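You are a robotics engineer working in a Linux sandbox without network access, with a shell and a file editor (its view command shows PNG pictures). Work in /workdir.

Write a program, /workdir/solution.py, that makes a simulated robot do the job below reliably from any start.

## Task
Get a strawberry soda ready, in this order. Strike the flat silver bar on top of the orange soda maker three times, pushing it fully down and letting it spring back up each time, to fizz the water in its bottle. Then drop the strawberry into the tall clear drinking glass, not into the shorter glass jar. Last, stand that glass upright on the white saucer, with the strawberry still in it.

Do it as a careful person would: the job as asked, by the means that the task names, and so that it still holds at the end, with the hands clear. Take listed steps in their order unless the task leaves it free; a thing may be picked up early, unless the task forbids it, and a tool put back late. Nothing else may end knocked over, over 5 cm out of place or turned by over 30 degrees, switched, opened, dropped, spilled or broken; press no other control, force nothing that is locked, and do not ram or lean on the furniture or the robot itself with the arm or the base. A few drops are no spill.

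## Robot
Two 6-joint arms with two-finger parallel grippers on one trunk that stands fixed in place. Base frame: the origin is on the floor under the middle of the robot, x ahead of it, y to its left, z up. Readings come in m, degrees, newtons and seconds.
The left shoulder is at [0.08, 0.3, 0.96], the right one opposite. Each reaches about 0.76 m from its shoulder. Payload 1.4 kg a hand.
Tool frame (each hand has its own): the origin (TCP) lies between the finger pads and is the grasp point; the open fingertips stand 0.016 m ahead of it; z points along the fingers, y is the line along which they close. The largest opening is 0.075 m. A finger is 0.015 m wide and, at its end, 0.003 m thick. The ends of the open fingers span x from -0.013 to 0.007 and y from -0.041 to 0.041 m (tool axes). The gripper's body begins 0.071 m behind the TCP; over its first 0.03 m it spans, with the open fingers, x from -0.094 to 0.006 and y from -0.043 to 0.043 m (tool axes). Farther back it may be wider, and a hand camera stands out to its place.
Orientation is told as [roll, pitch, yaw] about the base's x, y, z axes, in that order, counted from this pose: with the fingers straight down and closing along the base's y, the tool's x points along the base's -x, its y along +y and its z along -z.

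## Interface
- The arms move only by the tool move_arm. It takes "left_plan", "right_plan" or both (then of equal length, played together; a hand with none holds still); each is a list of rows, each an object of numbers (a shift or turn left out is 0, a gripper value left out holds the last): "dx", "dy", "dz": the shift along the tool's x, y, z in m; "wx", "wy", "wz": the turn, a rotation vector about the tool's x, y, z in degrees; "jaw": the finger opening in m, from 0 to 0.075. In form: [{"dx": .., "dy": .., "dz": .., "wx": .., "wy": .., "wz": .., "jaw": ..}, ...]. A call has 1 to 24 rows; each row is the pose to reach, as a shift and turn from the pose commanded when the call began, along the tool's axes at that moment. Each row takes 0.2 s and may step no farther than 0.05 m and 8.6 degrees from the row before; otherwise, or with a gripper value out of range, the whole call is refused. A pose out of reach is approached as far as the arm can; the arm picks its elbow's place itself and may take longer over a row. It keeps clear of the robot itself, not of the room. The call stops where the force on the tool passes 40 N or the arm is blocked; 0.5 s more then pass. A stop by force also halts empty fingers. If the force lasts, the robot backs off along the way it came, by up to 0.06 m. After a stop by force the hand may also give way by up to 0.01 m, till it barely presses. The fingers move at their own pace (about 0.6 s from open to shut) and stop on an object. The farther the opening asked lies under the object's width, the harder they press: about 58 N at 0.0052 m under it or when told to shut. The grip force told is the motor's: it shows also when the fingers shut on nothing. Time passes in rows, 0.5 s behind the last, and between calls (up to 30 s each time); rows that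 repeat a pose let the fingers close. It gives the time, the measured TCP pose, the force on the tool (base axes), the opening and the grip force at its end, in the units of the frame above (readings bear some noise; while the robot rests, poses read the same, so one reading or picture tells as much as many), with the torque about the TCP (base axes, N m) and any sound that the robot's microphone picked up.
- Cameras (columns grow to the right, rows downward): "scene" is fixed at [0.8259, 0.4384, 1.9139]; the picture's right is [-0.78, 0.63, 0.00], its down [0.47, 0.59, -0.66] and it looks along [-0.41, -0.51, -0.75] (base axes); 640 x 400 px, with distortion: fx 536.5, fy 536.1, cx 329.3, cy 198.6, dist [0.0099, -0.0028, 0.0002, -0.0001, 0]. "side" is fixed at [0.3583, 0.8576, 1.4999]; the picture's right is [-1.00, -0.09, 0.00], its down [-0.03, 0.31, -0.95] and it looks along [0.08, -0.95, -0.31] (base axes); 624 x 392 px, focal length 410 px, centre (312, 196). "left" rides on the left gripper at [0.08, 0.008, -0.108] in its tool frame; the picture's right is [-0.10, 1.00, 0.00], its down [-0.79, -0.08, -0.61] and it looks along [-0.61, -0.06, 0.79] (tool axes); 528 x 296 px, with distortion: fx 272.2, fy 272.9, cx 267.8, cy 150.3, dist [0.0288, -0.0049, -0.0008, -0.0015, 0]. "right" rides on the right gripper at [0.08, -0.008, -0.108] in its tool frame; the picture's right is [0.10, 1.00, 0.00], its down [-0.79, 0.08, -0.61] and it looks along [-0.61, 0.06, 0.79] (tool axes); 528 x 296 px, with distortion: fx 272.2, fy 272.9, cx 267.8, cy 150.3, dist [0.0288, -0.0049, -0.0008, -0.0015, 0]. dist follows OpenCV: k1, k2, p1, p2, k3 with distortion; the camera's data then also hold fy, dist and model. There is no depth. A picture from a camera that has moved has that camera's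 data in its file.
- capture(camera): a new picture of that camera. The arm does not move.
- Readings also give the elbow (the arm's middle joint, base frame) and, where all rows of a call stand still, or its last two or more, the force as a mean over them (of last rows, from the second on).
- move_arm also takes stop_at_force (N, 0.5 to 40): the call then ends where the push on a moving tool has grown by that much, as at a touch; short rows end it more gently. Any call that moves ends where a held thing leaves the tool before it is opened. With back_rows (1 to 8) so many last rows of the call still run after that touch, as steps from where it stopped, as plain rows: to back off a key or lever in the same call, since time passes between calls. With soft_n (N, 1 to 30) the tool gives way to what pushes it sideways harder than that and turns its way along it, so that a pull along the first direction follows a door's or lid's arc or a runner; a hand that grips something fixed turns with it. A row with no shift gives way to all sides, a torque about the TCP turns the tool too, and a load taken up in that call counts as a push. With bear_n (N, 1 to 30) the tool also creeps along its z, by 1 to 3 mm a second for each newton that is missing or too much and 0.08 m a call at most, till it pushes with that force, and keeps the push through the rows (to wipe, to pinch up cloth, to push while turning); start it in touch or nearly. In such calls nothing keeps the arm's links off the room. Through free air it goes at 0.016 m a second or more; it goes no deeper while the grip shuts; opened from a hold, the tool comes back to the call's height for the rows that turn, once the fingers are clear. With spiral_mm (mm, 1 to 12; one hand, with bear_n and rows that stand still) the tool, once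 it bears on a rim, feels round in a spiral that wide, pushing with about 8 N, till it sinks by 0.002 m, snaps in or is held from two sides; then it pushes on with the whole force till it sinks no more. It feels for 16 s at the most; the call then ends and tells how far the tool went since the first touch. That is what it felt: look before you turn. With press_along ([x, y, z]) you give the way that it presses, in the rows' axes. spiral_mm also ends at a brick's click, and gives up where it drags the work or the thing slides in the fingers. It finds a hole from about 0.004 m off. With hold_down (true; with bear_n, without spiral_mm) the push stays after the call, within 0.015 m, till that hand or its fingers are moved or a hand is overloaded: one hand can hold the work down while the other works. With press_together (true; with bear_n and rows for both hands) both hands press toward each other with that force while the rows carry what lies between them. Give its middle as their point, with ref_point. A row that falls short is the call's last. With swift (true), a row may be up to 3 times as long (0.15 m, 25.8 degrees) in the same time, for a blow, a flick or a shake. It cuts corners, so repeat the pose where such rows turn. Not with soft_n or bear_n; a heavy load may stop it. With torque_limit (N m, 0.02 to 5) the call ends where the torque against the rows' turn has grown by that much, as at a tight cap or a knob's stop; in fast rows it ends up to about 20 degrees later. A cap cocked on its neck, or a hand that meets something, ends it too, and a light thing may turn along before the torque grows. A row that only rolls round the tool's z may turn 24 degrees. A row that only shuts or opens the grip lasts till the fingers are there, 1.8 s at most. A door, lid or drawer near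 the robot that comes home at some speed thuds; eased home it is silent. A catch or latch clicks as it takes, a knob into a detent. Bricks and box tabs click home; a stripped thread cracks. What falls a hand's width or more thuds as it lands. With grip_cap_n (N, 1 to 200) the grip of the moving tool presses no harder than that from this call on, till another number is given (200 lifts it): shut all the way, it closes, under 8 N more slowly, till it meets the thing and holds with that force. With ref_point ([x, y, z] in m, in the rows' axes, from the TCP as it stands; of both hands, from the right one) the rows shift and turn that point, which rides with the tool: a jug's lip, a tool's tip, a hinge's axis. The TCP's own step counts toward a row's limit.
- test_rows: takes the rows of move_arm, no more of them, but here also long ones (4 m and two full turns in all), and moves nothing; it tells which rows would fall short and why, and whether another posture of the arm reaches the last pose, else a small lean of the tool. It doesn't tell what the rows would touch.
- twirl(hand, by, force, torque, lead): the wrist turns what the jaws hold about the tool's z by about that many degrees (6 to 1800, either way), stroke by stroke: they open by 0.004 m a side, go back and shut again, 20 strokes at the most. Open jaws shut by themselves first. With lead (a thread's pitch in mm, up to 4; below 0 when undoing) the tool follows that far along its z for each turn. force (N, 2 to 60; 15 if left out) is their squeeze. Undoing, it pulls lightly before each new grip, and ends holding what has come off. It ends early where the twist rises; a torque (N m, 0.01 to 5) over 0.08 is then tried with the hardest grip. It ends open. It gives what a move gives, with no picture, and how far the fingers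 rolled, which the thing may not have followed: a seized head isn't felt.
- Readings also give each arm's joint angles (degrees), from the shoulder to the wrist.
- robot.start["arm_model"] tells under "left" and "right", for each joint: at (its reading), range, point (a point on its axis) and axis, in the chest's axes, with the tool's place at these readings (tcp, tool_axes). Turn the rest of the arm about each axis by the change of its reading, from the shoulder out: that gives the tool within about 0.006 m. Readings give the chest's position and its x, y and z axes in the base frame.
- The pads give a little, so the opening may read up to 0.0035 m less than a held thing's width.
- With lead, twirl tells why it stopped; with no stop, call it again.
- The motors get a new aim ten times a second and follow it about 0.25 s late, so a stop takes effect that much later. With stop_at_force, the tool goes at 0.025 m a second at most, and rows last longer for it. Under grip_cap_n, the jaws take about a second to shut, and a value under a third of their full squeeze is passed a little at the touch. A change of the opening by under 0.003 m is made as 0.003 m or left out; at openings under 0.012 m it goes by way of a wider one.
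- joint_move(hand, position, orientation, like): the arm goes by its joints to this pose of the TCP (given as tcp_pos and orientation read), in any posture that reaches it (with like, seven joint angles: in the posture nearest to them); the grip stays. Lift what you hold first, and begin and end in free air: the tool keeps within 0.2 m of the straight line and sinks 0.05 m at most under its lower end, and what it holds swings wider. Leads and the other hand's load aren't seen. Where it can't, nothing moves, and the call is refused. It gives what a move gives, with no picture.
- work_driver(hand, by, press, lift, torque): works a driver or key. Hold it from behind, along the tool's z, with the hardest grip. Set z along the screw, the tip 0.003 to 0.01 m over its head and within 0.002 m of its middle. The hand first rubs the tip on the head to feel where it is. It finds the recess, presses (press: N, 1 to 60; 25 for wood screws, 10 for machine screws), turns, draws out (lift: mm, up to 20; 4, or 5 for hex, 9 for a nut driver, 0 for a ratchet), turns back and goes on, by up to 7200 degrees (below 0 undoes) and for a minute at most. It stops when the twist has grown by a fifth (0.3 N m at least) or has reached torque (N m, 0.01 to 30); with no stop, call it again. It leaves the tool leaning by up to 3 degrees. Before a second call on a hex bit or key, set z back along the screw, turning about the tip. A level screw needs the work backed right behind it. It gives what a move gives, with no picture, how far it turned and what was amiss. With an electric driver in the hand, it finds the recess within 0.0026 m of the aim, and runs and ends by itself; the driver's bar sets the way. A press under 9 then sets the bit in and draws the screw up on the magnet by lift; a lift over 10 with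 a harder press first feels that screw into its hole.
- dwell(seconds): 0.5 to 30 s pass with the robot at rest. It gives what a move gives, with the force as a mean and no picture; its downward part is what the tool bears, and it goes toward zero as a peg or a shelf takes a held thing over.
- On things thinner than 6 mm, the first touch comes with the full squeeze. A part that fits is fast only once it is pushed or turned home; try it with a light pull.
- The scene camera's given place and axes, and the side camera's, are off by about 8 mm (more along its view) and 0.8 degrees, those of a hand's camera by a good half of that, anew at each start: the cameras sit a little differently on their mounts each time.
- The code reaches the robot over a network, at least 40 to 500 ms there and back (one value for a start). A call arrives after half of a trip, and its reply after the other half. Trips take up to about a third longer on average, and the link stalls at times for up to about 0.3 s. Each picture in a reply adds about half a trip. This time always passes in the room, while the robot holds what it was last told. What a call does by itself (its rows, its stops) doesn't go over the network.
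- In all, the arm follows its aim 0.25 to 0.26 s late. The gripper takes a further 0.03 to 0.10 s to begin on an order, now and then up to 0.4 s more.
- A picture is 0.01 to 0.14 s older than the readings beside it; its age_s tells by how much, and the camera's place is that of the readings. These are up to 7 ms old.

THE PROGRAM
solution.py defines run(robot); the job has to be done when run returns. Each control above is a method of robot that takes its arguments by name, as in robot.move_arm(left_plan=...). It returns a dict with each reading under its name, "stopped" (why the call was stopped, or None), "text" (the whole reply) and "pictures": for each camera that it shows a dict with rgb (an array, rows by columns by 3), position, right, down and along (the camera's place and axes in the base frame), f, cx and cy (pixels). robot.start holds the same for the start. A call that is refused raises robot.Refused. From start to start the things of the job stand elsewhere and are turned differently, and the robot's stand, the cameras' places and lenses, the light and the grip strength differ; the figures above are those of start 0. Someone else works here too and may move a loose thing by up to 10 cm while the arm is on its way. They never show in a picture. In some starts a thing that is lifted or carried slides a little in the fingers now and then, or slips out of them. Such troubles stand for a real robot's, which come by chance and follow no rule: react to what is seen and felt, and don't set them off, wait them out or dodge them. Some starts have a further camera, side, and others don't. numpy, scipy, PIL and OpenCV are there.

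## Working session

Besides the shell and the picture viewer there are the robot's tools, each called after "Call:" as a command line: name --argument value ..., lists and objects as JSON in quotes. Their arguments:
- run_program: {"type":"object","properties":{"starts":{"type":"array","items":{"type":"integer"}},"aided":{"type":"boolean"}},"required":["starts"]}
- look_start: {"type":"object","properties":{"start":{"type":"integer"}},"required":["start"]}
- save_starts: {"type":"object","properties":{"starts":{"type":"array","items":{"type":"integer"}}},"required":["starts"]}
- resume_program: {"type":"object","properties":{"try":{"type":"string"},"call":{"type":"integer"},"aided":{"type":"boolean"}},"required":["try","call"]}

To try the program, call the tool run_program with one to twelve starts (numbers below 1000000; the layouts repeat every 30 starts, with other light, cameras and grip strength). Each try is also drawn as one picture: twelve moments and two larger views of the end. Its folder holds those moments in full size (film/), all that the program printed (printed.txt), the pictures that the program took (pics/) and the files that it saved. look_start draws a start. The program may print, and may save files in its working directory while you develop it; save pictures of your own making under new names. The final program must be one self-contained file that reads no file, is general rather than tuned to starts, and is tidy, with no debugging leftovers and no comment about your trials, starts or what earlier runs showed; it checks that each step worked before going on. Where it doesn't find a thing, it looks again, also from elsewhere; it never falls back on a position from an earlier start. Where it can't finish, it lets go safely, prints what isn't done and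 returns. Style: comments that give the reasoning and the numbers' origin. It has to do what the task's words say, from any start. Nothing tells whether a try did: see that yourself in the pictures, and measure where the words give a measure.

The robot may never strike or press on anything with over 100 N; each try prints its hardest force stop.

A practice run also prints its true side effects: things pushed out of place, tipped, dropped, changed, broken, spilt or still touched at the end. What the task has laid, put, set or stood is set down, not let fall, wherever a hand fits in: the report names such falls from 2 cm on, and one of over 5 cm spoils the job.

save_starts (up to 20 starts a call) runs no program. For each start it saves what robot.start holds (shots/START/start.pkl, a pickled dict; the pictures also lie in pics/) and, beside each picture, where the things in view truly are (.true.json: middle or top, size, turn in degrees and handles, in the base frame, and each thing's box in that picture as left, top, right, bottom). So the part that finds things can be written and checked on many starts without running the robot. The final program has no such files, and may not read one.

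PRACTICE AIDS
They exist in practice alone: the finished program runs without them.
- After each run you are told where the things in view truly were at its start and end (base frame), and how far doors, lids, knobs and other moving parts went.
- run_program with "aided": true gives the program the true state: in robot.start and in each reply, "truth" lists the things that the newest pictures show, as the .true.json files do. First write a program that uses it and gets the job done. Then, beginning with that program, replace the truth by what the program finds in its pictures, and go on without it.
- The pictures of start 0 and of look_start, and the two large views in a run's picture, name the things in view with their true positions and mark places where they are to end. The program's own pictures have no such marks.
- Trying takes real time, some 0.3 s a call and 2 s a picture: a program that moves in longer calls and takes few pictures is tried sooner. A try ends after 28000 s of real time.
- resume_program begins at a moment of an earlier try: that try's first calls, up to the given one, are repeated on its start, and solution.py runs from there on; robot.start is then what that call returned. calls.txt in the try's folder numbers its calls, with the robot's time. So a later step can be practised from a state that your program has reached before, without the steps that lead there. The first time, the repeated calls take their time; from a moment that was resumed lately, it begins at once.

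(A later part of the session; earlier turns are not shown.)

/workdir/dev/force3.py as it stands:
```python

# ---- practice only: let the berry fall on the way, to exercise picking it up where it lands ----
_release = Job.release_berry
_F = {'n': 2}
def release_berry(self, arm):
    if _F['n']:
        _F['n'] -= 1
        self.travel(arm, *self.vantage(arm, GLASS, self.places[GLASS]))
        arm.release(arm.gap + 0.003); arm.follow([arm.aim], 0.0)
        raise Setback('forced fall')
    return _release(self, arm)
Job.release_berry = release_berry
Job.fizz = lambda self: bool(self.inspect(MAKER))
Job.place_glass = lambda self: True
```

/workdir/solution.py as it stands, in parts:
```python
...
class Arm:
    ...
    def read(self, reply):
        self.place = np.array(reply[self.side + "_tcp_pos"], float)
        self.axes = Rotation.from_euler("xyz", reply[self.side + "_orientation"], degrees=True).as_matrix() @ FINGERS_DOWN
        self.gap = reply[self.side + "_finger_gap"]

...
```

```bash
cd /workdir/dev && cat p4_job.py | tail -n +331; cat devtail.py; cat summ.py t57.py
```

```text
        plan = self.plan_berry_grip(self.arms, self.places[BERRY])
        berry = self.inspect(BERRY, plan and plan[0])[0].place
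        if apart(berry, self.places[GLASS]) < GLASS_RADIUS:
            raise Setback("the strawberry seems to be in the glass after all")
        plan = self.plan_berry_grip([self.working], berry) or self.plan_berry_grip(self.arms, berry)
        # Once dropped or pushed it lies on its side, and rolls away unless taken from above.
        if plan is None or self.handled and apart(berry, self.places[GLASS]) < 0.11:
            self.put_glass_aside()
            raise Setback("the glass was in the way")
        arm, grip, before = plan
        note('berry plan', arm.side, heading_and_tilt(grip[1]), arm.heading_to(grip[0]))  #DEV
        self.travel(arm, *arm.over(*before), jaw=BERRY_JAW)
        arm.line(before[0] + 0.01 * UP, before[1])
        sag = arm.aim[0][2] - arm.place[2]
        goal = grip[0] + self.expect(arm.look(), BERRY, berry, 0.03).place - berry
        arm.settle(goal - 0.025 * grip[1][:, 2], within=0.004)
        goal = grip[0] + self.expect(arm.look(), BERRY, berry + goal - grip[0], 0.02).place - berry
        self.handled = True
        self.misses.append(heading_and_tilt(grip[1])[0])
        self.straddle(arm, goal, sag)
        note('straddle', arm.place - goal)  #DEV
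        # 4 N holds its few grams well and stays under the 7 N that would dent it. Across, it is 0.027 at
        # most; held by its ends it tends to squirt out, so other headings are tried first.
        arm.grip(BERRY, 4, 0.018, 0.028 if len(self.misses) < 3 else 0.036)
        # Straight up at first, for the counter's edge may be close behind it.
        arm.shift(arm.place + 0.03 * UP, pace=0.015)
        self.misses = []

    def lay_berry(self, arm, spots):
        """Lay the berry on the first of these spots that the hand gets at."""
        for spot in spots:
            plan = self.plan_berry_grip([arm], spot)
            if plan:
                _, grip, before = plan
                self.travel(arm, *arm.over(*before))
                arm.line(*before)
                arm.settle(grip[0] + 0.006 * UP, within=0.004)
                arm.release(BERRY_JAW)
                self.places[BERRY] = spot
                return
        raise Unfinished("there is no room to lay the strawberry down")

    def release_berry(self, arm):
        """Bring the berry just over the rim and let go, if the glass is still seen under it."""
        glass, _ = self.inspect(GLASS, arm)
        heading = arm.heading_to(glass.place) + self.swerve
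        # At 25 degrees or more, the gripper's body hardly juts out beyond the glass.
        pose = arm.steepest(flat(glass.point(GLASS_HEIGHT * UP)) + (TRAVEL_HEIGHT + 0.01) * UP, heading, 25)
        if pose is None or heading_and_tilt(pose[1])[1] > 75:
            self.lay_berry(arm, self.free_spots(GLASS, SAUCER))
            raise Setback("the glass is out of this arm's reach")
        arm.glide(*pose)
        arm.settle(glass.point((GLASS_HEIGHT + 0.035) * UP) - arm.axes @ BERRY_PAD, within=0.003)
        glass = self.expect(arm.look(), GLASS, glass.place, 0.025)
        arm.settle(glass.point((GLASS_HEIGHT + 0.035) * UP) - arm.axes @ BERRY_PAD, within=0.005)
        arm.release(arm.gap + 0.015)

    def see_berry_in(self, glass, view):
        self.berry_in = False
        for berry in find_berries(view, glass.place, 0.1):
            # Where the line of sight meets the level at which a berry lies in the glass. Inside,
            # that is within 0.014 of the axis; outside, 0.036 or more from it.
            ray, up = berry.place + BERRY_RADIUS * UP - view.eye, glass.axes[:, 2]
            middle = glass.point((GLASS_FLOOR + BERRY_RADIUS) * UP)
            off = np.linalg.norm(view.eye + ray * ((middle - view.eye) @ up) / (ray @ up) - middle)
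            note('in glass?', off, berry.score)  #DEV
            if off < 0.026 and berry.score > 0.3:
                self.berry_in, self.places[BERRY] = True, glass.place
        return self.berry_in

    def drop_berry(self):
        arm = next((arm for arm in self.arms if arm.load), None)
        if arm is None:
            if self.see_berry_in(*self.inspect(GLASS)):
                return True
            self.pick_berry()
            arm = self.working
        try:
            self.release_berry(arm)
        finally:
            self.places[BERRY] = flat(arm.place) + COUNTER * UP  # whether it was let go or slipped out
        return False

    # The glass

    def glass_poses(self, arm, foot):
        """The best (gripping pose, pose before it) for a glass that stands or is to stand here, or None."""
        best, least = None, np.inf
        for swerve, tilt in itertools.product(range(-60, 61, 10), (50, 55, 60)):
            heading = arm.heading_to(foot) + swerve
            grip = foot + GLASS_WAIST * UP, attitude(heading, tilt)
            before = grip[0] - 0.065 * toward(heading), grip[1]
            cost = abs(swerve - self.swerve) / 40 + abs(tilt - 55) / 10
            # Sagging under the glass, the hand is aimed up to 0.025 higher than it carries.
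            if cost > least or not (arm.reaches(grip[0] + (CARRY_LIFT + 0.025) * UP, grip[1])
                                    and arm.reaches(*before) and arm.over(*before)):
                continue
            room = self.clearance(arm, [grip, before], WIDE_OPEN, SAUCER)
            cost += 100 * max(0.02 - room, 0)
            if room > 0.002 and cost < least:
                best, least = (grip, before), cost
        return best

    def carrier(self, goal):
        """The arm that takes the glass there with the least stretch, and its heading there; or None."""
        glass = self.places[GLASS]
        for arm in sorted(self.arms, key=lambda arm: max(apart(arm.base, glass), apart(arm.base, goal))):
            poses = self.glass_poses(arm, glass) and self.glass_poses(arm, goal)
            if poses:
                return arm, heading_and_tilt(poses[0][1])[0]
        return None

    def sight_saucer(self, arm, heading):
        """See the saucer from about the pose that will stand the glass on it, where the arm errs alike."""
        planned = self.places[SAUCER]
        saucer, _ = self.inspect(SAUCER, arm)
        if apart(saucer.place, planned) > 0.04:
            raise Setback("the saucer isn't where it was")
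        for back, swerve in itertools.product((0.075, 0.115), (0, -15, 15, -30, 30)):
            # Any closer or higher, and the saucer leaves the picture.
            low = (saucer.place - back * toward(heading + swerve) + (GLASS_WAIST + 0.015) * UP,
                   attitude(heading + swerve, 55))
            if arm.reaches(*low) and arm.over(*low) and self.clearance(arm, [low], WIDE_OPEN, GLASS) > 0.02:
                self.travel(arm, *arm.over(*low))
                arm.line(*low)
                return self.expect(arm.look(), SAUCER, saucer.place, 0.03)
        return saucer

    def grip_glass(self, arm):
        """Slide the open fingers round the glass, with 0.004 to spare a side, and shut them."""
        planned = self.inspect(GLASS, arm)[0].place
        poses = self.glass_poses(arm, planned)
        if poses is None:
            raise Setback("the glass is out of this arm's reach")
        grip, before = poses
        self.travel(arm, *arm.over(*before))
        arm.line(before[0] + 0.005 * UP, before[1])
        self.at_glass = True
        for back in (0.055, 0.04, 0.0):
            glass = self.expect(arm.look(), GLASS, planned, 0.035)
            arm.settle(glass.point(GLASS_WAIST * UP) - back * unit(grip[0] - before[0]), within=0.0015 if back else 0.004)
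        arm.grip(GLASS, 25, 0.06, 0.074)
        # The fingers have centred it between them.
        self.hold = Hold((glass.place - arm.place) @ arm.axes * [1, 0, 1], heading_and_tilt(arm.axes)[1])

    def carry_glass(self, arm, goal, heading):
        """Lift the glass and take it over the goal, in short hops with a look before each."""
        start = flat(arm.place + arm.axes @ self.hold.foot) + self.places[GLASS][2] * UP
        # The appliances stand at the back, so it goes sideways at the nearer of the two distances.
        near, far = sorted((start, goal), key=lambda place: place[0])
        corners = np.array([start, [near[0], far[1], far[2]], goal])
        count = 2 + int(np.abs(goal - start).sum() / 0.06)
        for place, turn in zip(along(corners, count), np.linspace(heading_and_tilt(arm.axes)[0], heading, count)):
            if self.berry_in:
                self.hold.watch(arm)
            arm.settle(*self.hold.pose(place + CARRY_LIFT * UP, turn), within=0.008)
            if self.berry_in and apart(place, self.places[SAUCER]) > SAUCER_RADIUS + GLASS_RADIUS + 0.02:
                self.places[GLASS] = place  # the latest spot where it can be put down

    def lower_glass(self, arm, place, heading):
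        """Lower the glass till what is under it has taken its weight."""
        if self.berry_in:
            self.hold.watch(arm)
        arm.settle(*self.hold.pose(place + 0.03 * UP, heading), within=0.003)
        over, axes = self.hold.pose(place + 0.015 * UP, heading)
        arm.shift(over, axes)
        # The glass weighs the hand down by up to 0.02, so the aim goes on that far after the touch.
        sag = arm.aim[0][2] - arm.place[2]
        for _ in range(14):
            arm.shift(flat(over) + (arm.place[2] - 0.007) * UP, axes)
            note('lower', arm.place[2] - over[2] + 0.015, arm.aim[0] - arm.place, heading_and_tilt(arm.axes), arm.gap)  #DEV
            if arm.aim[0][2] - arm.place[2] < sag - 0.022:
                break

    def leave_glass(self, arm):
        arm.release(WIDE_OPEN)
        self.at_glass = False
        arm.shift(arm.place - 0.07 * toward(heading_and_tilt(arm.axes)[0]), pace=0.012)

    def stand_glass(self, arm, spot, heading):
        """Stand the held glass on a bare spot of the counter."""
        self.carry_glass(arm, spot, heading)
        self.lower_glass(arm, spot, heading)
        self.places[GLASS] = spot
        self.leave_glass(arm)

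    def put_glass_aside(self):
        """Stand the glass near the middle, where it is in nothing's way and both arms reach it."""
        for spot in self.free_spots(BERRY, SAUCER):
            carrier = self.carrier(spot)
            if carrier:
                self.grip_glass(carrier[0])
                return self.stand_glass(carrier[0], spot, carrier[1])
        raise Unfinished("no hand can get at the glass")

    def place_glass(self):
        glass, view = self.inspect(GLASS)
        if not self.see_berry_in(glass, view):
            self.persist(self.drop_berry)
            return False
        if apart(glass.place, self.places[SAUCER]) < 0.05:
            # The glass stands flat within 0.014 of the saucer's middle; beyond, it leans on the slope.
            saucer = self.spot(view, SAUCER, glass.place)
            note('on saucer?', saucer and apart(saucer.place, glass.place))  #DEV
            if saucer and apart(saucer.place, glass.place) < 0.014:
                return True
        if not any(self.glass_poses(arm, self.places[SAUCER]) for arm in self.arms):
            raise Unfinished("no hand can get at the saucer")
        carrier = self.carrier(self.places[SAUCER])
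        if carrier is None:
            self.put_glass_aside()
            return False
        arm, heading = carrier
        saucer = self.sight_saucer(arm, heading)
        self.grip_glass(arm)
        self.carry_glass(arm, saucer.place, heading)
        self.lower_glass(arm, saucer.point(SAUCER_FLOOR * UP), heading)
        # Only this low does the camera see the saucer again, half of it and through the glass.
        self.expect(arm.look().trust(saucer), SAUCER, saucer.place, 0.018)
        self.places[GLASS] = self.places[BERRY] = saucer.place
        self.leave_glass(arm)
        return False

    # The whole

    def put_glass_back(self):
        """A glass that a setback has left in the hand goes down where that is safe."""
        arm = self.working
        if arm and arm.load == GLASS:
            self.stand_glass(arm, self.places[GLASS], heading_and_tilt(arm.axes)[0])

    def draw_back(self):
        """A low, empty hand opens and draws back the way it came."""
        arm = self.working
        if arm is None or arm.load:
            return
        if self.at_glass:
            self.leave_glass(arm)
        elif arm.place[2] < COUNTER + GLASS_HEIGHT:
            arm.release(np.clip(arm.gap, BERRY_JAW, WIDE_OPEN))
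            arm.shift(arm.place - 0.03 * arm.axes[:, 2])

    def persist(self, step):
        """Repeat a step till it sees that it is done."""
        trouble, self.swerve = "it doesn't look done", 0
        for _ in range(12):
            try:
                self.put_glass_back()
                if step():
                    return
            except Setback as setback:
                trouble = setback
                note('SETBACK', setback)  #DEV
                with contextlib.suppress(Setback):
                    self.draw_back()
        raise Unfinished(trouble)

    def finish(self):
        """Put down the berry if it is still held, and take the hands away."""
        for arm in self.arms:
            if arm.load == BERRY:
                self.lay_berry(arm, [self.places[BERRY], *self.free_spots(GLASS, SAUCER)])
        if self.working:
            self.park()
        return True


def run(robot):
    job = Job(robot)
    steps = [("find the things", job.get_ready), ("strike the bar three times", job.fizz),
             ("drop the strawberry into the glass", job.drop_berry),
             ("stand the glass on the saucer", job.place_glass)]
    try:
        while steps:
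            job.persist(steps[0][1])
            steps.pop(0)
    except (Unfinished, robot.Refused) as trouble:
        print(f"Not done: {'; '.join(name for name, _ in steps)} ({trouble}).")
    try:
        job.persist(job.finish)
    except (Unfinished, robot.Refused) as trouble:
        print(f"The hands aren't clear ({trouble}).")


# ---- development harness ----
import pickle, traceback, time
_LOG = []; _T = {}
def _fmt(x):
    if isinstance(x, (float, np.floating)): return f'{x:.4f}'
    if isinstance(x, np.ndarray): return str(x.round(4).tolist())
    if isinstance(x, dict): return '{' + ', '.join(f'{k}: {_fmt(v)}' for k, v in x.items()) + '}'
    if isinstance(x, (list, tuple)): return '[' + ', '.join(map(_fmt, x)) + ']'
    return str(x)
_NAMES = {'glass': 'water glass', 'saucer': 'saucer', 'strawberry': 'strawberry', 'soda maker': 'soda maker lever'}
def note(*a, view=None, found=None):
    extra = ''
    if view is not None:
        _LOG.append(('spot', a[0], dict(eye=view.eye, picture=view.picture, open=np.packbits(view.open), doubt=view.doubt), [vars(f) for f in found], dict(_T)))
        if _NAMES.get(a[0]) in _T: extra = ' true ' + str(_T[_NAMES[a[0]]]['centre'])
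    _LOG.append(('note', ' '.join(map(_fmt, a)) + extra))
def lever(): return _T.get('soda maker lever', {}).get('now')
RESCUE = False
def rescue(view, name, near, reach, found):
    if not RESCUE or name not in (GLASS, SAUCER) or _NAMES[name] not in _T: return found
    c = np.array(_T[_NAMES[name]]['centre']) - [0, 0, 0.055 if name == GLASS else 0.012]
    good = bool(found) and found[0].score >= ENOUGH[name] * max(found[0].share, 0.5)
    if good and apart(found[0].place, c) < 0.04: return found
    if apart(c, near) > 0.04:
        if good: note('RESCUE false', name)
        return []
    note('RESCUE', name); found = FINDERS[name](view, c, 0.02)
    for f in found: f.score = 1
    return found
class _Robot:
    def __init__(s, r): s.r = r; s.start = r.start; s.Refused = r.Refused; s.n = 0; _LOG.append(('call', 'start', {}, r.start)); s.truth(r.start)
    def truth(s, reply): _T.update({t['name']: t for t in reply.get('truth', [])})
    def __getattr__(s, name):
        def call(**kw):
            reply = getattr(s.r, name)(**kw); s.n += 1; s.truth(reply); _LOG.append(('call', name, kw, reply))
            return reply
        return call
_run = run
def run(robot):
    t0 = time.process_time()
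    try: _run(_Robot(robot))
    except Exception: print(traceback.format_exc())
    finally:
        print('cpu', round(time.process_time() - t0)); pickle.dump(_LOG, open('log.pkl', 'wb'))
import sys,glob,re,os
from log import *
for d in sorted(glob.glob(f'/workdir/runs/{sys.argv[1]}_*'),key=lambda d:int(d.split('start')[-1])):
    if not os.path.exists(d+'/log.pkl'): continue
    L=getlog(d); n=-1; out=[]; lev=[]; T={}; hist={}
    for e in L:
        if e[0]=='call':
            n+=1; r=e[3]
            for t in r.get('truth',[]):
                if t['name'] in('water glass','saucer','strawberry'):
                    c=np.array(t['centre']); h=hist.setdefault(t['name'],[(n,c)])
                    if np.linalg.norm(c-h[-1][1])>0.0025: h.append((n,c))
            if r.get('stopped'): out.append(f'#{n} STOP '+re.sub(r'.*hand\): |;.*|\(the read.*','',r['stopped'])[:60])
        elif e[0]=='note':
            s=e[1]
            if s.startswith(('strike','deeper')): lev.append(s.split()[-1][:3])
            if s.startswith(('RESCUE','SETBACK','glass gap','on saucer','strawberry gap')): out.append(f'#{n} '+s[:50])
    g=hist['water glass']; s=hist['saucer']
    pre=[(k,((c-g[0][1])*1000).round().astype(int).tolist()) for k,c in g[1:] if np.linalg.norm(c-g[0][1])<0.03 and abs(c[2]-g[0][1][2])<0.004][:3]
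    print(d.split('/')[-1],n,'calls; lever',' '.join(lev),'| final',((g[-1][1]-s[-1][1])*1000).round().astype(int).tolist(),'nudged',pre,'\n   ','; '.join(out)[:700], open(d+'/printed.txt').read().strip().replace('\n',' ')[-200:])
from t54 import *
for d in sorted(glob.glob(f'/workdir/runs/{sys.argv[1]}_*')):
    L=getlog(d); n=-1; o={x[0]:x for x in offs(d,True)}; caps=[]; calls=[e for e in L if e[0]=='call']; low=None
    for e in L:
        if e[0]=='call':
            n+=1
            if e[1]=='capture': caps.append(n)
        if e[0]=='note' and e[1].startswith('lowest'): low=n
        if e[0]=='note' and e[1].startswith('berry plan'): tilt=e[1].split(',')[1][:3]
        if e[0]=='note' and e[1].startswith('strawberry gap'):
            s=o[n][1]; z0=o[low][3][2]; f=lambda ks:' '.join('%.1f'%((o[k][3][2]-z0)*1000) for k in ks if k in o)
            print(d.split('start')[-1],n,e[1][15:],'t',tilt,'|',f(range(caps[-1],low+1)),'|',f(range(low+1,n)),'|',f([n]),'| Fz',calls[low][3][s+'_force'][2])
```

```bash
cd /workdir/dev && cat p[0-9]_*.py devtail.py force3.py > ../solution.py && python3 -c "import ast;ast.parse(open('/workdir/solution.py').read())" && echo ok
```

```text
ok
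```

Call:
run_program --starts '[36,41,43,39,32]' --aided true

```text
start 36: the program ran to its end; ended at 358 s after 326 calls; force stops 0; side effects: none; picture: runs/029_start36/film.png
truly, at the start (base frame, m): soda maker lever middle [0.766, 0.22, 1.245], turned to -0.0 degrees (shut 0.0, open 8.0); strawberry middle [0.459, 0.263, 0.905], turned 101.0 degrees; water glass middle [0.55, 0.098, 0.945], turned -168.0 degrees; saucer middle [0.492, 0.396, 0.902], turned -27.0 degrees; berry bowl middle [0.53, -0.5, 0.916], turned 90.0 degrees; spoon drawer middle [0.601, -0.135, 0.748], slid to 0.0 (shut 0.0, open 0.359); utensil drawer middle [0.6, 0.45, 0.748], slid to 0.0 (shut 0.0, open 0.359); scrub brush middle [0.51, 0.64, 0.925], turned 90.0 degrees; ice maker water jug middle [0.709, -0.256, 0.995], turned -90.0 degrees; soda maker bottle middle [0.73, 0.22, 1.012], turned -90.0 degrees; ice bin middle [0.71, -0.144, 0.965], turned -90.0 degrees
truly, at the end (base frame, m): soda maker lever middle [0.766, 0.22, 1.245], turned to -0.0 degrees (shut 0.0, open 8.0); strawberry middle [0.477, -0.103, 0.914], turned 13.0 degrees; water glass middle [0.487, -0.098, 0.945], turned 156.0 degrees; saucer middle [0.492, 0.396, 0.902], turned -27.0 degrees; berry bowl middle [0.53, -0.5, 0.916], turned 90.0 degrees; scrub brush middle [0.51, 0.64, 0.925], turned 90.0 degrees
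truly, parts that move: soda maker lever turns from 0 (shut) to 8 (open) degrees: -0 at the start, -0 to -0 on the way, -0 at the end; spoon drawer slides from 0 (shut) to 359 (open) mm: 0 at the start, 0 to 0 on the way, 0 at the end; utensil drawer slides from 0 (shut) to 359 (open) mm: 0 at the start, 0 to 0 on the way, 0 at the end; soda maker seal slides from 0 (shut) to 8 (open) mm: -0 at the start, -0 to -0 on the way, -0 at the end; ice maker button slides from 0 (shut) to 4 (open) mm: -0 at the start, -0 to -0 on the way, -0 at the end; water filter tap turns from 0 (shut) to 90 (open) degrees: -0 at the start, -0 to -0 on the way, -0 at the end; wrap drawer slides from 0 (shut) to 359 (open) mm: 0 at the start, 0 to 0 on the way, 0 at the end
cpu 54

start 41: the program ran to its end; ended at 389 s after 262 calls; force stops 0; side effects: none; picture: runs/029_start41/film.png
truly, at the start (base frame, m): soda maker lever middle [0.716, 0.02, 1.245], turned to -0.0 degrees (shut 0.0, open 8.0); strawberry middle [0.471, 0.039, 0.905], turned 8.0 degrees; water glass middle [0.495, -0.141, 0.945], turned 120.0 degrees; saucer middle [0.424, 0.22, 0.902], turned 73.0 degrees; scrub brush middle [0.46, 0.44, 0.925], turned 90.0 degrees; spoon drawer middle [0.551, -0.335, 0.748], slid to 0.0 (shut 0.0, open 0.359); utensil drawer middle [0.55, 0.25, 0.748], slid to 0.0 (shut 0.0, open 0.359); yogurt jar middle [0.53, 0.58, 0.933], turned -90.0 degrees; ice bin middle [0.66, -0.344, 0.965], turned -90.0 degrees; ice maker water jug middle [0.659, -0.456, 0.995], turned -90.0 degrees; yogurt maker button middle [0.638, 0.53, 0.934], slid to -0.0 (shut 0.0, open 0.004); filtered water jug middle [0.715, 0.3, 0.964], turned -90.0 degrees; gravity water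 filter middle [0.73, 0.3, 0.989], turned -90.0 degrees; wrap drawer middle [0.545, 0.25, 0.518], slid to 0.0 (shut 0.0, open 0.359)
truly, at the end (base frame, m): soda maker lever middle [0.716, 0.02, 1.245], turned to -0.0 degrees (shut 0.0, open 8.0); strawberry middle [0.473, 0.036, 0.915], turned 54.0 degrees; water glass middle [0.464, 0.027, 0.945], turned 139.0 degrees; saucer middle [0.424, 0.22, 0.902], turned 73.0 degrees; scrub brush middle [0.46, 0.44, 0.925], turned 90.0 degrees; yogurt jar middle [0.53, 0.58, 0.933], turned -90.0 degrees; berry bowl middle [0.48, -0.7, 0.916], turned 90.0 degrees; ice maker water jug middle [0.659, -0.456, 0.995], turned -90.0 degrees; yogurt maker button middle [0.638, 0.53, 0.934], slid to -0.0 (shut 0.0, open 0.004); yogurt starter cup middle [0.5, 0.74, 0.92], turned 90.0 degrees; ice bin middle [0.66, -0.344, 0.965], turned -90.0 degrees
truly, parts that move: soda maker lever turns from 0 (shut) to 8 (open) degrees: -0 at the start, -0 to -0 on the way, -0 at the end; spoon drawer slides from 0 (shut) to 359 (open) mm: 0 at the start, 0 to 0 on the way, 0 at the end; utensil drawer slides from 0 (shut) to 359 (open) mm: 0 at the start, 0 to 0 on the way, 0 at the end; yogurt maker button slides from 0 (shut) to 4 (open) mm: -0 at the start, -0 to -0 on the way, -0 at the end; wrap drawer slides from 0 (shut) to 359 (open) mm: 0 at the start, 0 to 0 on the way, 0 at the end; water filter tap turns from 0 (shut) to 90 (open) degrees: -0 at the start, -0 to -0 on the way, -0 at the end; soda maker seal slides from 0 (shut) to 8 (open) mm: -0 at the start, -0 to -0 on the way, -0 at the end; ice maker button slides from 0 (shut) to 4 (open) mm: -0 at the start, -0 to -0 on the way, -0 at the end
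cpu 78

start 43: the program ran to its end; ended at 318 s after 253 calls; force stops 0; side effects: none; picture: runs/029_start43/film.png
truly, at the start (base frame, m): soda maker lever middle [0.666, -0.03, 1.245], turned to -0.0 degrees (shut 0.0, open 8.0); strawberry middle [0.322, 0.092, 0.905], turned 113.0 degrees; water glass middle [0.441, -0.123, 0.945], turned -104.0 degrees; saucer middle [0.398, 0.234, 0.902], turned 93.0 degrees; scrub brush middle [0.41, 0.39, 0.925], turned 90.0 degrees; yogurt jar middle [0.48, 0.53, 0.933], turned -90.0 degrees; water filter tap middle [0.63, 0.217, 1.068], turned to -0.0 degrees (shut 0.0, open 90.0); yogurt maker button middle [0.588, 0.48, 0.934], slid to -0.0 (shut 0.0, open 0.004); utensil drawer middle [0.5, 0.2, 0.748], slid to 0.0 (shut 0.0, open 0.359); ice maker button middle [0.576, -0.51, 1.15], slid to -0.0 (shut 0.0, open 0.004); berry bowl middle [0.43, -0.75, 0.916], turned 90.0 degrees; filtered water jug middle [0.665, 0.25, 0.964], turned -90.0 degrees; gravity water filter middle [0.68, 0.25, 0.989], turned -90.0 degrees; ice maker water jug middle [0.609, -0.506, 0.995], turned -90.0 degrees; water filter crock middle [0.68, 0.25, 1.143], turned -90.0 degrees; spoon drawer middle [0.501, -0.385, 0.748], slid to 0.0 (shut 0.0, open 0.359)
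truly, at the end (base frame, m): soda maker lever middle [0.666, -0.03, 1.245], turned to -0.0 degrees (shut 0.0, open 8.0); strawberry middle [0.421, 0.108, 0.91], turned 49.0 degrees; water glass middle [0.412, 0.102, 0.945], turned -77.0 degrees; saucer middle [0.398, 0.234, 0.902], turned 93.0 degrees; scrub brush middle [0.41, 0.39, 0.925], turned 90.0 degrees; yogurt jar middle [0.48, 0.53, 0.933], turned -90.0 degrees; ice maker button middle [0.576, -0.51, 1.15], slid to -0.0 (shut 0.0, open 0.004); yogurt starter cup middle [0.45, 0.69, 0.92], turned 90.0 degrees; yogurt maker button middle [0.588, 0.48, 0.934], slid to -0.0 (shut 0.0, open 0.004); ice maker water jug middle [0.609, -0.506, 0.995], turned -90.0 degrees; ice bin middle [0.61, -0.394, 0.965], turned -90.0 degrees; berry bowl middle [0.43, -0.75, 0.916], turned 90.0 degrees; yogurt maker lid middle [0.677, 0.53, 1.025], turned to -0.0 degrees (shut 0.0, open 100.0); water filter tap middle [0.63, 0.217, 1.068], turned to -0.0 degrees (shut 0.0, open 90.0); spoon drawer middle [0.501, -0.385, 0.748], slid to 0.0 (shut 0.0, open 0.359)
truly, parts that move: soda maker lever turns from 0 (shut) to 8 (open) degrees: -0 at the start, -0 to -0 on the way, -0 at the end; water filter tap turns from 0 (shut) to 90 (open) degrees: -0 at the start, -0 to -0 on the way, -0 at the end; yogurt maker button slides from 0 (shut) to 4 (open) mm: -0 at the start, -0 to -0 on the way, -0 at the end; utensil drawer slides from 0 (shut) to 359 (open) mm: 0 at the start, 0 to 0 on the way, 0 at the end; ice maker button slides from 0 (shut) to 4 (open) mm: -0 at the start, -0 to -0 on the way, -0 at the end; spoon drawer slides from 0 (shut) to 359 (open) mm: 0 at the start, 0 to 0 on the way, 0 at the end; yogurt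 maker lid turns from 0 (shut) to 100 (open) degrees: -0 at the start, -0 to -0 on the way, -0 at the end; soda maker seal slides from 0 (shut) to 8 (open) mm: -0 at the start, -0 to -0 on the way, -0 at the end
cpu 53

start 39: the program ran to its end; ended at 486 s after 359 calls; force stops 0; side effects: none; picture: runs/029_start39/film.png
truly, at the start (base frame, m): soda maker lever middle [0.716, 0.12, 1.245], turned to -0.0 degrees (shut 0.0, open 8.0); strawberry middle [0.484, 0.164, 0.905], turned 5.0 degrees; water glass middle [0.524, -0.109, 0.945], turned 176.0 degrees; saucer middle [0.502, 0.32, 0.902], turned 176.0 degrees; utensil drawer middle [0.55, 0.35, 0.748], slid to 0.0 (shut 0.0, open 0.359); spoon drawer middle [0.551, -0.235, 0.748], slid to 0.0 (shut 0.0, open 0.359); scrub brush middle [0.46, 0.54, 0.925], turned 90.0 degrees; berry bowl middle [0.48, -0.6, 0.916], turned 90.0 degrees; ice bin middle [0.66, -0.244, 0.965], turned -90.0 degrees; ice maker water jug middle [0.659, -0.356, 0.995], turned -90.0 degrees; ice maker button middle [0.626, -0.36, 1.15], slid to -0.0 (shut 0.0, open 0.004); water filter tap middle [0.68, 0.367, 1.068], turned to -0.0 degrees (shut 0.0, open 90.0); soda maker bottle middle [0.68, 0.12, 1.012], turned -90.0 degrees; filtered water jug middle [0.715, 0.4, 0.964], turned -90.0 degrees; wrap drawer middle [0.545, 0.35, 0.518], slid to 0.0 (shut 0.0, open 0.359); gravity water filter middle [0.73, 0.4, 0.989], turned -90.0 degrees
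truly, at the end (base frame, m): soda maker lever middle [0.716, 0.12, 1.245], turned to -0.0 degrees (shut 0.0, open 8.0); strawberry middle [0.459, 0.084, 0.901], turned 129.0 degrees; water glass middle [0.518, -0.035, 0.945], turned -174.0 degrees; saucer middle [0.502, 0.32, 0.902], turned 176.0 degrees; scrub brush middle [0.46, 0.54, 0.925], turned 90.0 degrees; berry bowl middle [0.48, -0.6, 0.916], turned 90.0 degrees; ice maker button middle [0.626, -0.36, 1.15], slid to -0.0 (shut 0.0, open 0.004); yogurt jar middle [0.53, 0.68, 0.933], turned -90.0 degrees; water filter tap middle [0.68, 0.367, 1.068], turned to -0.0 degrees (shut 0.0, open 90.0); ice maker water jug middle [0.659, -0.356, 0.995], turned -90.0 degrees
truly, parts that move: soda maker lever turns from 0 (shut) to 8 (open) degrees: -0 at the start, -0 to -0 on the way, -0 at the end; utensil drawer slides from 0 (shut) to 359 (open) mm: 0 at the start, 0 to 0 on the way, 0 at the end; spoon drawer slides from 0 (shut) to 359 (open) mm: 0 at the start, 0 to 0 on the way, 0 at the end; ice maker button slides from 0 (shut) to 4 (open) mm: -0 at the start, -0 to -0 on the way, -0 at the end; water filter tap turns from 0 (shut) to 90 (open) degrees: -0 at the start, -0 to -0 on the way, -0 at the end; wrap drawer slides from 0 (shut) to 359 (open) mm: 0 at the start, 0 to 0 on the way, 0 at the end; soda maker seal slides from 0 (shut) to 8 (open) mm: -0 at the start, -0 to -0 on the way, -0 at the end; yogurt maker button slides from 0 (shut) to 4 (open) mm: -0 at the start, -0 to -0 on the way, -0 at the end
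Not done: drop the strawberry into the glass; stand the glass on the saucer (the strawberry isn't where it was).
cpu 50

start 32: the program ran to its end; ended at 308 s after 241 calls; force stops 0; side effects: none; picture: runs/029_start32/film.png
truly, at the start (base frame, m): soda maker lever middle [0.716, -0.08, 1.245], turned to -0.0 degrees (shut 0.0, open 8.0); strawberry middle [0.431, -0.032, 0.905], turned -94.0 degrees; water glass middle [0.508, -0.28, 0.945], turned -27.0 degrees; saucer middle [0.493, 0.149, 0.902], turned 38.0 degrees; scrub brush middle [0.46, 0.34, 0.925], turned 90.0 degrees; yogurt jar middle [0.53, 0.48, 0.933], turned -90.0 degrees; spoon drawer middle [0.551, -0.435, 0.748], slid to 0.0 (shut 0.0, open 0.359); utensil drawer middle [0.55, 0.15, 0.748], slid to 0.0 (shut 0.0, open 0.359); yogurt maker button middle [0.638, 0.43, 0.934], slid to -0.0 (shut 0.0, open 0.004); yogurt starter cup middle [0.5, 0.64, 0.92], turned 90.0 degrees; ice bin middle [0.66, -0.444, 0.965], turned -90.0 degrees; filtered water jug middle [0.715, 0.2, 0.964], turned -90.0 degrees; gravity water filter middle [0.73, 0.2, 0.989], turned -90.0 degrees; soda maker bottle middle [0.68, -0.08, 1.012], turned -90.0 degrees
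truly, at the end (base frame, m): soda maker lever middle [0.716, -0.08, 1.245], turned to -0.0 degrees (shut 0.0, open 8.0); strawberry middle [0.485, -0.102, 0.911], turned 70.0 degrees; water glass middle [0.493, -0.098, 0.945], turned -1.0 degrees; saucer middle [0.549, 0.223, 0.902], turned 37.0 degrees; scrub brush middle [0.46, 0.34, 0.925], turned 90.0 degrees; yogurt jar middle [0.53, 0.48, 0.933], turned -90.0 degrees; yogurt starter cup middle [0.5, 0.64, 0.92], turned 90.0 degrees; ice maker button middle [0.626, -0.56, 1.15], slid to -0.0 (shut 0.0, open 0.004); yogurt maker button middle [0.638, 0.43, 0.934], slid to -0.0 (shut 0.0, open 0.004); ice maker water jug middle [0.659, -0.556, 0.995], turned -90.0 degrees; ice bin middle [0.66, -0.444, 0.965], turned -90.0 degrees
truly, parts that move: soda maker lever turns from 0 (shut) to 8 (open) degrees: -0 at the start, -0 to -0 on the way, -0 at the end; spoon drawer slides from 0 (shut) to 359 (open) mm: 0 at the start, 0 to 0 on the way, 0 at the end; utensil drawer slides from 0 (shut) to 359 (open) mm: 0 at the start, 0 to 0 on the way, 0 at the end; yogurt maker button slides from 0 (shut) to 4 (open) mm: -0 at the start, -0 to -0 on the way, -0 at the end; ice maker button slides from 0 (shut) to 4 (open) mm: -0 at the start, -0 to -0 on the way, -0 at the end; soda maker seal slides from 0 (shut) to 8 (open) mm: -0 at the start, -0 to -0 on the way, -0 at the end; water filter tap turns from 0 (shut) to 90 (open) degrees: -0 at the start, -0 to -0 on the way, -0 at the end; wrap drawer slides from 0 (shut) to 359 (open) mm: 0 at the start, 0 to 0 on the way, 0 at the end
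cpu 51
```

```bash
cd /workdir/dev && python3 summ.py 029; python3 t57.py 029; cat log.py | head -40
```

```text
029_start32 241 calls; lever  | final [-56, -322, 43] nudged [] 
    #66 strawberry gap 0.0245; #71 SETBACK forced fall; #96 glass gap 0.0643; #114 SETBACK the glass was in the way; #148 strawberry gap 0.0253; #153 SETBACK forced fall; #183 glass gap 0.0638; #200 SETBACK the glass was in the way; #225 strawberry gap 0.0197 cpu 51
029_start36 326 calls; lever  | final [-5, -494, 43] nudged [] 
    #47 SETBACK the strawberry isn't where it was; #75 strawberry gap 0.0242; #76 STOP the held thing left the tool; #76 SETBACK the strawberry slipped out of the fingers; #110 strawberry gap 0.0234; #115 SETBACK forced fall; #141 glass gap 0.0644; #157 SETBACK the glass was in the way; #167 SETBACK the strawberry isn't where it was; #195 strawberry gap 0.0257; #200 SETBACK forced fall; #226 glass gap 0.0675; #243 SETBACK the glass was in the way; #264 glass gap 0.0683; #278 SETBACK the glass was in the way; #307 strawberry gap 0.0246 cpu 54
029_start39 359 calls; lever  | final [15, -354, 43] nudged [] 
    #70 strawberry gap 0.0227; #75 SETBACK forced fall; #103 glass gap 0.0673; #121 SETBACK the glass was in the way; #146 strawberry gap 0.0000; #146 SETBACK the fingers missed the strawberry; #174 strawberry gap 0.0303; #174 SETBACK the fingers missed the strawberry; #215 strawberry gap 0.0242; #220 SETBACK forced fall; #246 glass gap 0.0679; #261 SETBACK the glass was in the way; #275 SETBACK the strawberry isn't where it was; #287 SETBACK the strawberry isn't where it was; #314 strawberry gap 0.0306; #314 SETBACK the fingers missed the strawberry; #328 SETBACK the strawberry isn't where it was; #340 SETBACK the strawberry isn't where it was; #354 SETBACK the strawberry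 isn't where it was Not done: drop the strawberry into the glass; stand the glass on the saucer (the strawberry isn't where it was). cpu 50
029_start41 262 calls; lever  | final [39, -193, 44] nudged [] 
    #103 strawberry gap 0.0255; #108 SETBACK forced fall; #135 glass gap 0.0664; #152 SETBACK the glass was in the way; #179 strawberry gap 0.0297; #179 SETBACK the fingers missed the strawberry; #214 strawberry gap 0.0255; #216 STOP the held thing left the tool; #216 SETBACK the strawberry slipped out of the fingers; #245 strawberry gap 0.0244 cpu 78
029_start43 253 calls; lever  | final [12, -132, 44] nudged [] 
    #63 strawberry gap 0.0244; #68 SETBACK forced fall; #89 glass gap 0.0670; #105 SETBACK the glass was in the way; #136 strawberry gap 0.0267; #141 SETBACK forced fall; #160 glass gap 0.0676; #177 SETBACK the glass was in the way; #200 strawberry gap 0.0287; #200 SETBACK the fingers missed the strawberry; #234 strawberry gap 0.0267 cpu 53
32 66 0.0245 t  20 | 16.1 11.8 7.8 3.9 0.3 0.0 | -0.1 0.1 0.2 0.4 1.1 3.5 | 5.1 | Fz 6.8
32 148 0.0253 t  20 | 11.0 12.6 12.1 9.2 4.4 1.6 0.2 0.0 | 0.1 0.2 0.5 0.7 0.9 0.8 0.8 3.7 | 3.8 | Fz 6.9
32 225 0.0197 t  20 | 0.2 0.4 0.7 0.1 0.0 | 0.3 0.4 0.4 0.6 0.8 0.9 1.2 | 2.5 | Fz 7.4
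36 75 0.0242 t  10 | 11.0 9.0 5.7 0.4 0.1 0.0 | 0.0 0.0 0.2 0.1 0.1 0.4 0.1 2.3 | 6.2 | Fz 4.9
36 110 0.0234 t  20 | 6.0 16.5 10.1 10.0 12.1 11.8 9.2 6.3 2.7 0.5 0.1 0.0 0.0 | 0.2 0.2 0.2 0.3 0.3 0.5 0.9 3.8 | 6.6 | Fz 8.0
36 195 0.0257 t  20 | 0.9 0.9 0.4 0.0 | 0.1 0.1 0.2 0.2 0.2 0.2 0.3 0.7 0.6 2.8 | 3.8 | Fz 8.4
36 307 0.0246 t  25 | 11.2 17.0 16.0 10.9 7.0 3.9 0.5 0.5 0.3 0.0 | 0.3 0.4 0.9 1.0 1.2 1.3 | 0.5 | Fz 8.6
39 70 0.0227 t  20 | 12.7 14.9 14.9 12.5 7.4 4.2 0.3 0.0 | 0.2 0.4 0.7 0.9 1.0 1.4 | 0.4 | Fz 4.7
39 146 0.0000 t  25 | 0.5 0.3 0.1 0.0 | 0.1 0.0 0.1 0.6 0.7 0.8 1.6 | 0.5 | Fz 3.1
39 174 0.0303 t  20 | 13.2 12.0 6.4 2.3 0.5 0.2 0.0 | 0.1 0.0 0.5 0.7 0.8 4.2 | 4.9 | Fz 6.7
39 215 0.0242 t  20 | 3.8 24.4 1.4 22.7 8.4 19.8 18.1 7.9 1.1 0.7 0.3 0.2 0.0 | 0.0 0.3 0.1 0.3 1.2 5.3 | 4.4 | Fz 6.4
39 314 0.0306 t  20 | 10.4 8.3 4.9 1.5 0.0 | 0.3 0.4 0.5 0.5 0.7 3.3 | 3.9 | Fz 3.7
41 103 0.0255 t  20 | 18.5 7.5 12.8 11.5 1.8 0.5 0.4 0.2 0.0 | -0.2 0.1 0.2 0.5 1.6 | 2.3 | Fz 5.8
41 179 0.0297 t  20 | -0.8 2.1 1.9 0.0 | -0.9 -1.2 -1.1 -1.3 2.0 | 2.8 | Fz 1.4
41 214 0.0255 t  25 | 8.2 9.7 9.0 5.8 0.8 0.7 0.0 | 0.4 0.4 0.2 0.4 1.1 1.0 0.9 5.1 | 5.4 | Fz 3.8
41 245 0.0244 t  20 | 12.7 13.6 12.5 9.8 6.3 1.7 0.2 0.0 | 0.2 0.3 0.4 0.6 0.8 1.2 0.9 5.0 | 5.2 | Fz 7.1
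43 63 0.0244 t  20 | 14.9 20.0 18.8 14.0 10.2 7.0 3.2 0.0 | 0.2 0.2 0.5 3.3 | 4.3 | Fz 1.9
43 136 0.0267 t  20 | 6.0 7.1 6.4 4.6 0.2 0.0 | 0.3 0.4 0.3 0.5 0.8 0.8 2.9 | 5.5 | Fz 5.4
43 200 0.0287 t  20 | 12.3 7.5 3.5 0.1 0.0 | 0.0 0.2 0.6 2.5 | 2.6 | Fz 5.8
43 234 0.0267 t  20 | 0.0 7.8 5.8 0.6 2.3 7.8 7.6 6.6 3.0 0.5 0.0 | 0.3 0.4 0.5 0.5 0.9 1.1 3.1 | 4.1 | Fz 5.6
import pickle,sys,numpy as np,glob
def getlog(d):
    d=d if '/' in d else sorted(glob.glob(f'/workdir/runs/*{d}'))[-1]
    return pickle.load(open(d+'/log.pkl','rb'))
if __name__=='__main__':
    L=getlog(sys.argv[1]); full=len(sys.argv)>2; n=-1; lo,hi=(map(int,sys.argv[2:4]) if len(sys.argv)>3 else (0,9999))
    for e in L:
        if e[0]=='call':
            n+=1; r=e[3]
            if e[1]=='move_arm' and lo<=n<=hi:
                side='left' if 'left_plan' in e[2] else 'right'
                ex=[l for l in r['text'].split('\n') if not l.startswith(('left_','right_','chest','time_s')) and 'joints allow' not in l and l.strip() and not l.startswith(('stops so far','stopped in'))]
                if full or ex or r['stopped']: print(f'  #{n} t{r["time_s"]}',side[0],len(e[2][side+'_plan']),r[side+'_tcp_pos'],r[side+'_orientation'],'gap',r[side+'_finger_gap'],r[side+'_grasp_force'],r['stopped'] or '',[x[:150] for x in ex] or '')
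        elif e[0]=='note' and lo<=n<=hi and e[1]!='survey': print(f'#{n}',e[1][:230])
```

```bash
cd /workdir/dev && python3 log.py 029_start36 38 80 | cut -c1-220; echo; python3 log.py 029_start41 196 218 | cut -c1-220
```

```text
#38 soda maker [[[0.7830, 0.2300, 0.8400], 0.7400, 1.0000]] true [0.766, 0.22, 1.245]
  #39 t72.1 l 6 [0.3127, 0.2759, 1.1109] [0.3, -25.5, -6.0] gap 0.0749 0.0  
  #40 t73.2 l 3 [0.2941, 0.2094, 1.1098] [-0.4, -25.1, -21.2] gap 0.0749 0.1  
  #41 t75.3 l 7 [0.4557, 0.1477, 1.0587] [-0.1, -20.7, -20.8] gap 0.0749 0.1  
#42 glass [[[0.5400, 0.1150, 0.8760], 0.7600, 1.0000], [[0.4840, 0.0850, 0.8810], 0.1000, 0.9800]] true [0.55, 0.098, 0.945]
  #43 t77.8 l 6 [0.365, 0.2754, 1.0538] [0.3, -15.6, -4.3] gap 0.0749 0.0  
#44 strawberry [[[0.4400, 0.2720, 0.8810], 0.7800, 1.0000]] true [0.459, 0.263, 0.905]
#44 berry plan left [-4.2395, 20.0000] -4.2395
  #45 t79.2 l 3 [0.419, 0.2725, 1.0545] [0.2, -19.6, -4.2] gap 0.0499 0.0  
  #46 t80.6 l 4 [0.4241, 0.2737, 0.951] [0.2, -20.0, -4.1] gap 0.0499 0.1  
#47 strawberry [[[0.5010, 0.2880, 0.8800], 0.7400, 0.9200]] true [0.516, 0.283, 0.905]
#47 SETBACK the strawberry isn't where it was
  #48 t81.5 l 1 [0.4235, 0.2738, 0.95] [0.2, -19.9, -4.1] gap 0.0499 0.1  
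  #49 t82.4 l 2 [0.4132, 0.2746, 0.9711] [0.2, -19.3, -4.1] gap 0.0499 0.0  
  #50 t83.6 l 3 [0.4123, 0.2743, 1.0549] [0.2, -19.8, -4.1] gap 0.0499 0.1  
  #51 t85.3 l 5 [0.4514, 0.1494, 1.0567] [0.0, -20.4, -21.1] gap 0.0749 0.0  
#52 glass [[[0.5390, 0.1140, 0.8760], 0.7600, 1.0000], [[0.5390, 0.1140, 0.8760], 0.7600, 1.0000]] true [0.55, 0.098, 0.945]
  #53 t88.0 l 5 [0.4281, 0.287, 1.0531] [0.1, -15.1, -1.2] gap 0.0749 0.0  
#54 strawberry [[[0.5190, 0.2990, 0.8810], 0.7800, 1.0000]] true [0.54, 0.292, 0.905]
#54 berry plan left [-60.1166, 10.0000] 0.1408
  #55 t91.4 l 12 [0.5125, 0.3058, 1.0572] [0.4, -44.4, -60.1] gap 0.0499 0.0  
  #56 t93.3 l 7 [0.5129, 0.3065, 0.9545] [0.1, -10.7, -60.4] gap 0.0499 0.0  
#57 strawberry [[[0.5360, 0.2940, 0.8840], 0.7700, 1.0000]] true [0.54, 0.292, 0.905]
  #58 t94.4 l 2 [0.5288, 0.3001, 0.9314] [-0.5, -10.5, -60.3] gap 0.0499 0.1  
  #59 t95.1 l 1 [0.5337, 0.2997, 0.9288] [-0.3, -10.6, -60.4] gap 0.0499 0.0  
#60 strawberry [[[0.5400, 0.2910, 0.8850], 0.7700, 1.0000]] true [0.54, 0.292, 0.905]
  #61 t96.0 l 1 [0.5403, 0.2943, 0.917] [-0.3, -10.6, -60.4] gap 0.0499 0.0  
  #62 t96.7 l 1 [0.5436, 0.2943, 0.915] [0.4, -11.1, -60.5] gap 0.0499 0.0  
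  #63 t97.5 l 1 [0.5431, 0.2945, 0.9117] [0.3, -11.0, -60.5] gap 0.0499 0.1  
  #64 t98.3 l 1 [0.5433, 0.2942, 0.9064] [0.2, -10.9, -60.5] gap 0.0499 0.0  
  #65 t99.0 l 1 [0.5435, 0.2943, 0.9061] [0.3, -11.0, -60.5] gap 0.0499 0.0  
  #66 t99.8 l 1 [0.543, 0.2944, 0.906] [0.6, -11.1, -60.5] gap 0.0499 0.5  
#66 lowest [0.0038, 0.0011, 0.0005] -0.0095
  #67 t100.5 l 1 [0.5428, 0.2942, 0.906] [0.7, -11.2, -60.5] gap 0.0499 0.1  
  #68 t101.3 l 1 [0.5426, 0.294, 0.906] [0.8, -11.2, -60.5] gap 0.0499 0.1  
  #69 t102.1 l 1 [0.5425, 0.2941, 0.9062] [1.0, -11.3, -60.5] gap 0.0499 0.0  
  #70 t102.8 l 1 [0.5424, 0.2939, 0.9061] [1.0, -11.3, -60.5] gap 0.0499 0.0  
  #71 t103.6 l 1 [0.5423, 0.2939, 0.9061] [1.1, -11.3, -60.6] gap 0.0499 0.0  
  #72 t104.4 l 1 [0.5405, 0.2938, 0.9064] [1.0, -11.2, -60.6] gap 0.0499 0.2  
  #73 t105.1 l 1 [0.5358, 0.2936, 0.9061] [0.1, -10.7, -60.4] gap 0.0499 0.1  
  #74 t105.9 l 1 [0.5332, 0.2927, 0.9083] [-0.5, -10.3, -60.3] gap 0.0499 0.0  
#74 straddle [-0.006, -0.0006, 0.0028]
  #75 t108.4 l 1 [0.5337, 0.2924, 0.9122] [-0.3, -10.0, -59.9] gap 0.0242 5.7  
#75 strawberry gap 0.0242
  #76 t110.8 l 3 [0.5335, 0.2923, 0.944] [-0.1, -9.9, -60.0] gap 0.0062 0.0 stopped in row 3 (left hand): the held thing left the tool; the commanded pose is now the measured one 
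#76 SETBACK the strawberry slipped out of the fingers
  #77 t112.0 l 1 [0.5334, 0.2928, 0.9424] [-0.1, -10.0, -59.9] gap 0.0495 0.1  
  #78 t112.7 l 2 [0.5313, 0.2933, 0.9443] [-0.2, -9.9, -59.8] gap 0.0495 0.1  ['left hand out of reach, approached as far as the arm can: row 1 (row 1: joint 4 at its end (1 is at the shoulder); short by 0.009 m and 0.0 
  #79 t114.7 l 7 [0.5309, 0.2933, 1.0528] [-0.2, -44.3, -59.7] gap 0.0495 0.1  
  #80 t116.8 l 8 [0.4505, 0.1488, 1.06] [0.1, -20.8, -21.9] gap 0.0745 0.1  

  #196 t308.2 l 1 [0.4053, -0.1041, 0.9211] [-0.1, -23.7, -49.7] gap 0.0499 0.1  
  #197 t309.1 l 1 [0.4102, -0.1094, 0.9562] [-0.1, -26.6, -49.7] gap 0.0499 0.1  
#198 strawberry [[[0.4170, -0.1180, 0.8920], 0.7600, 1.0000]] true [0.417, -0.115, 0.901]
  #199 t310.5 l 2 [0.4125, -0.113, 0.9194] [-0.1, -25.4, -49.7] gap 0.0499 0.1  
  #200 t311.4 l 1 [0.4138, -0.115, 0.9209] [-0.1, -25.6, -49.7] gap 0.0499 0.1  
  #201 t312.3 l 1 [0.4147, -0.1153, 0.9202] [-0.1, -25.7, -49.7] gap 0.0499 0.0  
  #202 t313.2 l 1 [0.4151, -0.1165, 0.917] [-0.1, -25.7, -49.7] gap 0.0499 0.0  
  #203 t314.1 l 1 [0.4148, -0.1163, 0.912] [-0.1, -25.6, -49.7] gap 0.0499 0.1  
  #204 t315.0 l 1 [0.4146, -0.1163, 0.9119] [-0.1, -25.9, -49.7] gap 0.0499 0.1  
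  #205 t315.9 l 1 [0.4145, -0.1164, 0.9112] [-0.1, -26.2, -49.7] gap 0.0499 0.1  
#205 lowest [0.0001, -0.0021, -0.0003] -0.0100
  #206 t316.8 l 1 [0.4148, -0.116, 0.9116] [-0.1, -26.2, -49.7] gap 0.0499 0.1  
  #207 t317.7 l 1 [0.4147, -0.1161, 0.9116] [-0.1, -26.2, -49.7] gap 0.0499 0.1  
  #208 t318.6 l 1 [0.4148, -0.1158, 0.9114] [-0.1, -26.2, -49.7] gap 0.0499 0.1  
  #209 t319.5 l 1 [0.4148, -0.1158, 0.9116] [-0.1, -26.2, -49.7] gap 0.0499 0.1  
  #210 t320.4 l 1 [0.4146, -0.1156, 0.9123] [-0.1, -26.3, -49.7] gap 0.0499 0.4  
  #211 t321.2 l 1 [0.4148, -0.1152, 0.9122] [-0.2, -26.2, -49.6] gap 0.0499 0.2  
  #212 t322.1 l 1 [0.4134, -0.1136, 0.9121] [-0.2, -25.7, -49.6] gap 0.0499 0.1  
  #213 t323.0 l 1 [0.4114, -0.1111, 0.9163] [-0.2, -25.0, -49.6] gap 0.0499 0.0  
#213 straddle [-0.003, 0.0032, 0.0048]
  #214 t325.5 l 1 [0.4116, -0.111, 0.9166] [-0.2, -25.1, -49.6] gap 0.0255 2.6  
#214 strawberry gap 0.0255
  #215 t326.8 l 3 [0.4112, -0.1109, 0.9508] [-0.2, -25.5, -49.7] gap 0.0255 2.3  
  #216 t329.4 l 4 [0.4132, -0.112, 1.0449] [0.1, -39.2, -49.6] gap 0.0 0.1 stopped in row 4 (left hand): the held thing left the tool; the commanded pose is now the measured one ['heard: thud']
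#216 SETBACK the strawberry slipped out of the fingers
  #217 t331.6 l 7 [0.3918, 0.0682, 1.0529] [-0.1, -20.2, -34.4] gap 0.075 0.0  
#218 glass [[[0.4670, 0.0240, 0.8920], 0.5400, 0.9600], [[0.4670, 0.0240, 0.8910], 0.5400, 0.9600]] true [0.464, 0.027, 0.945]
```

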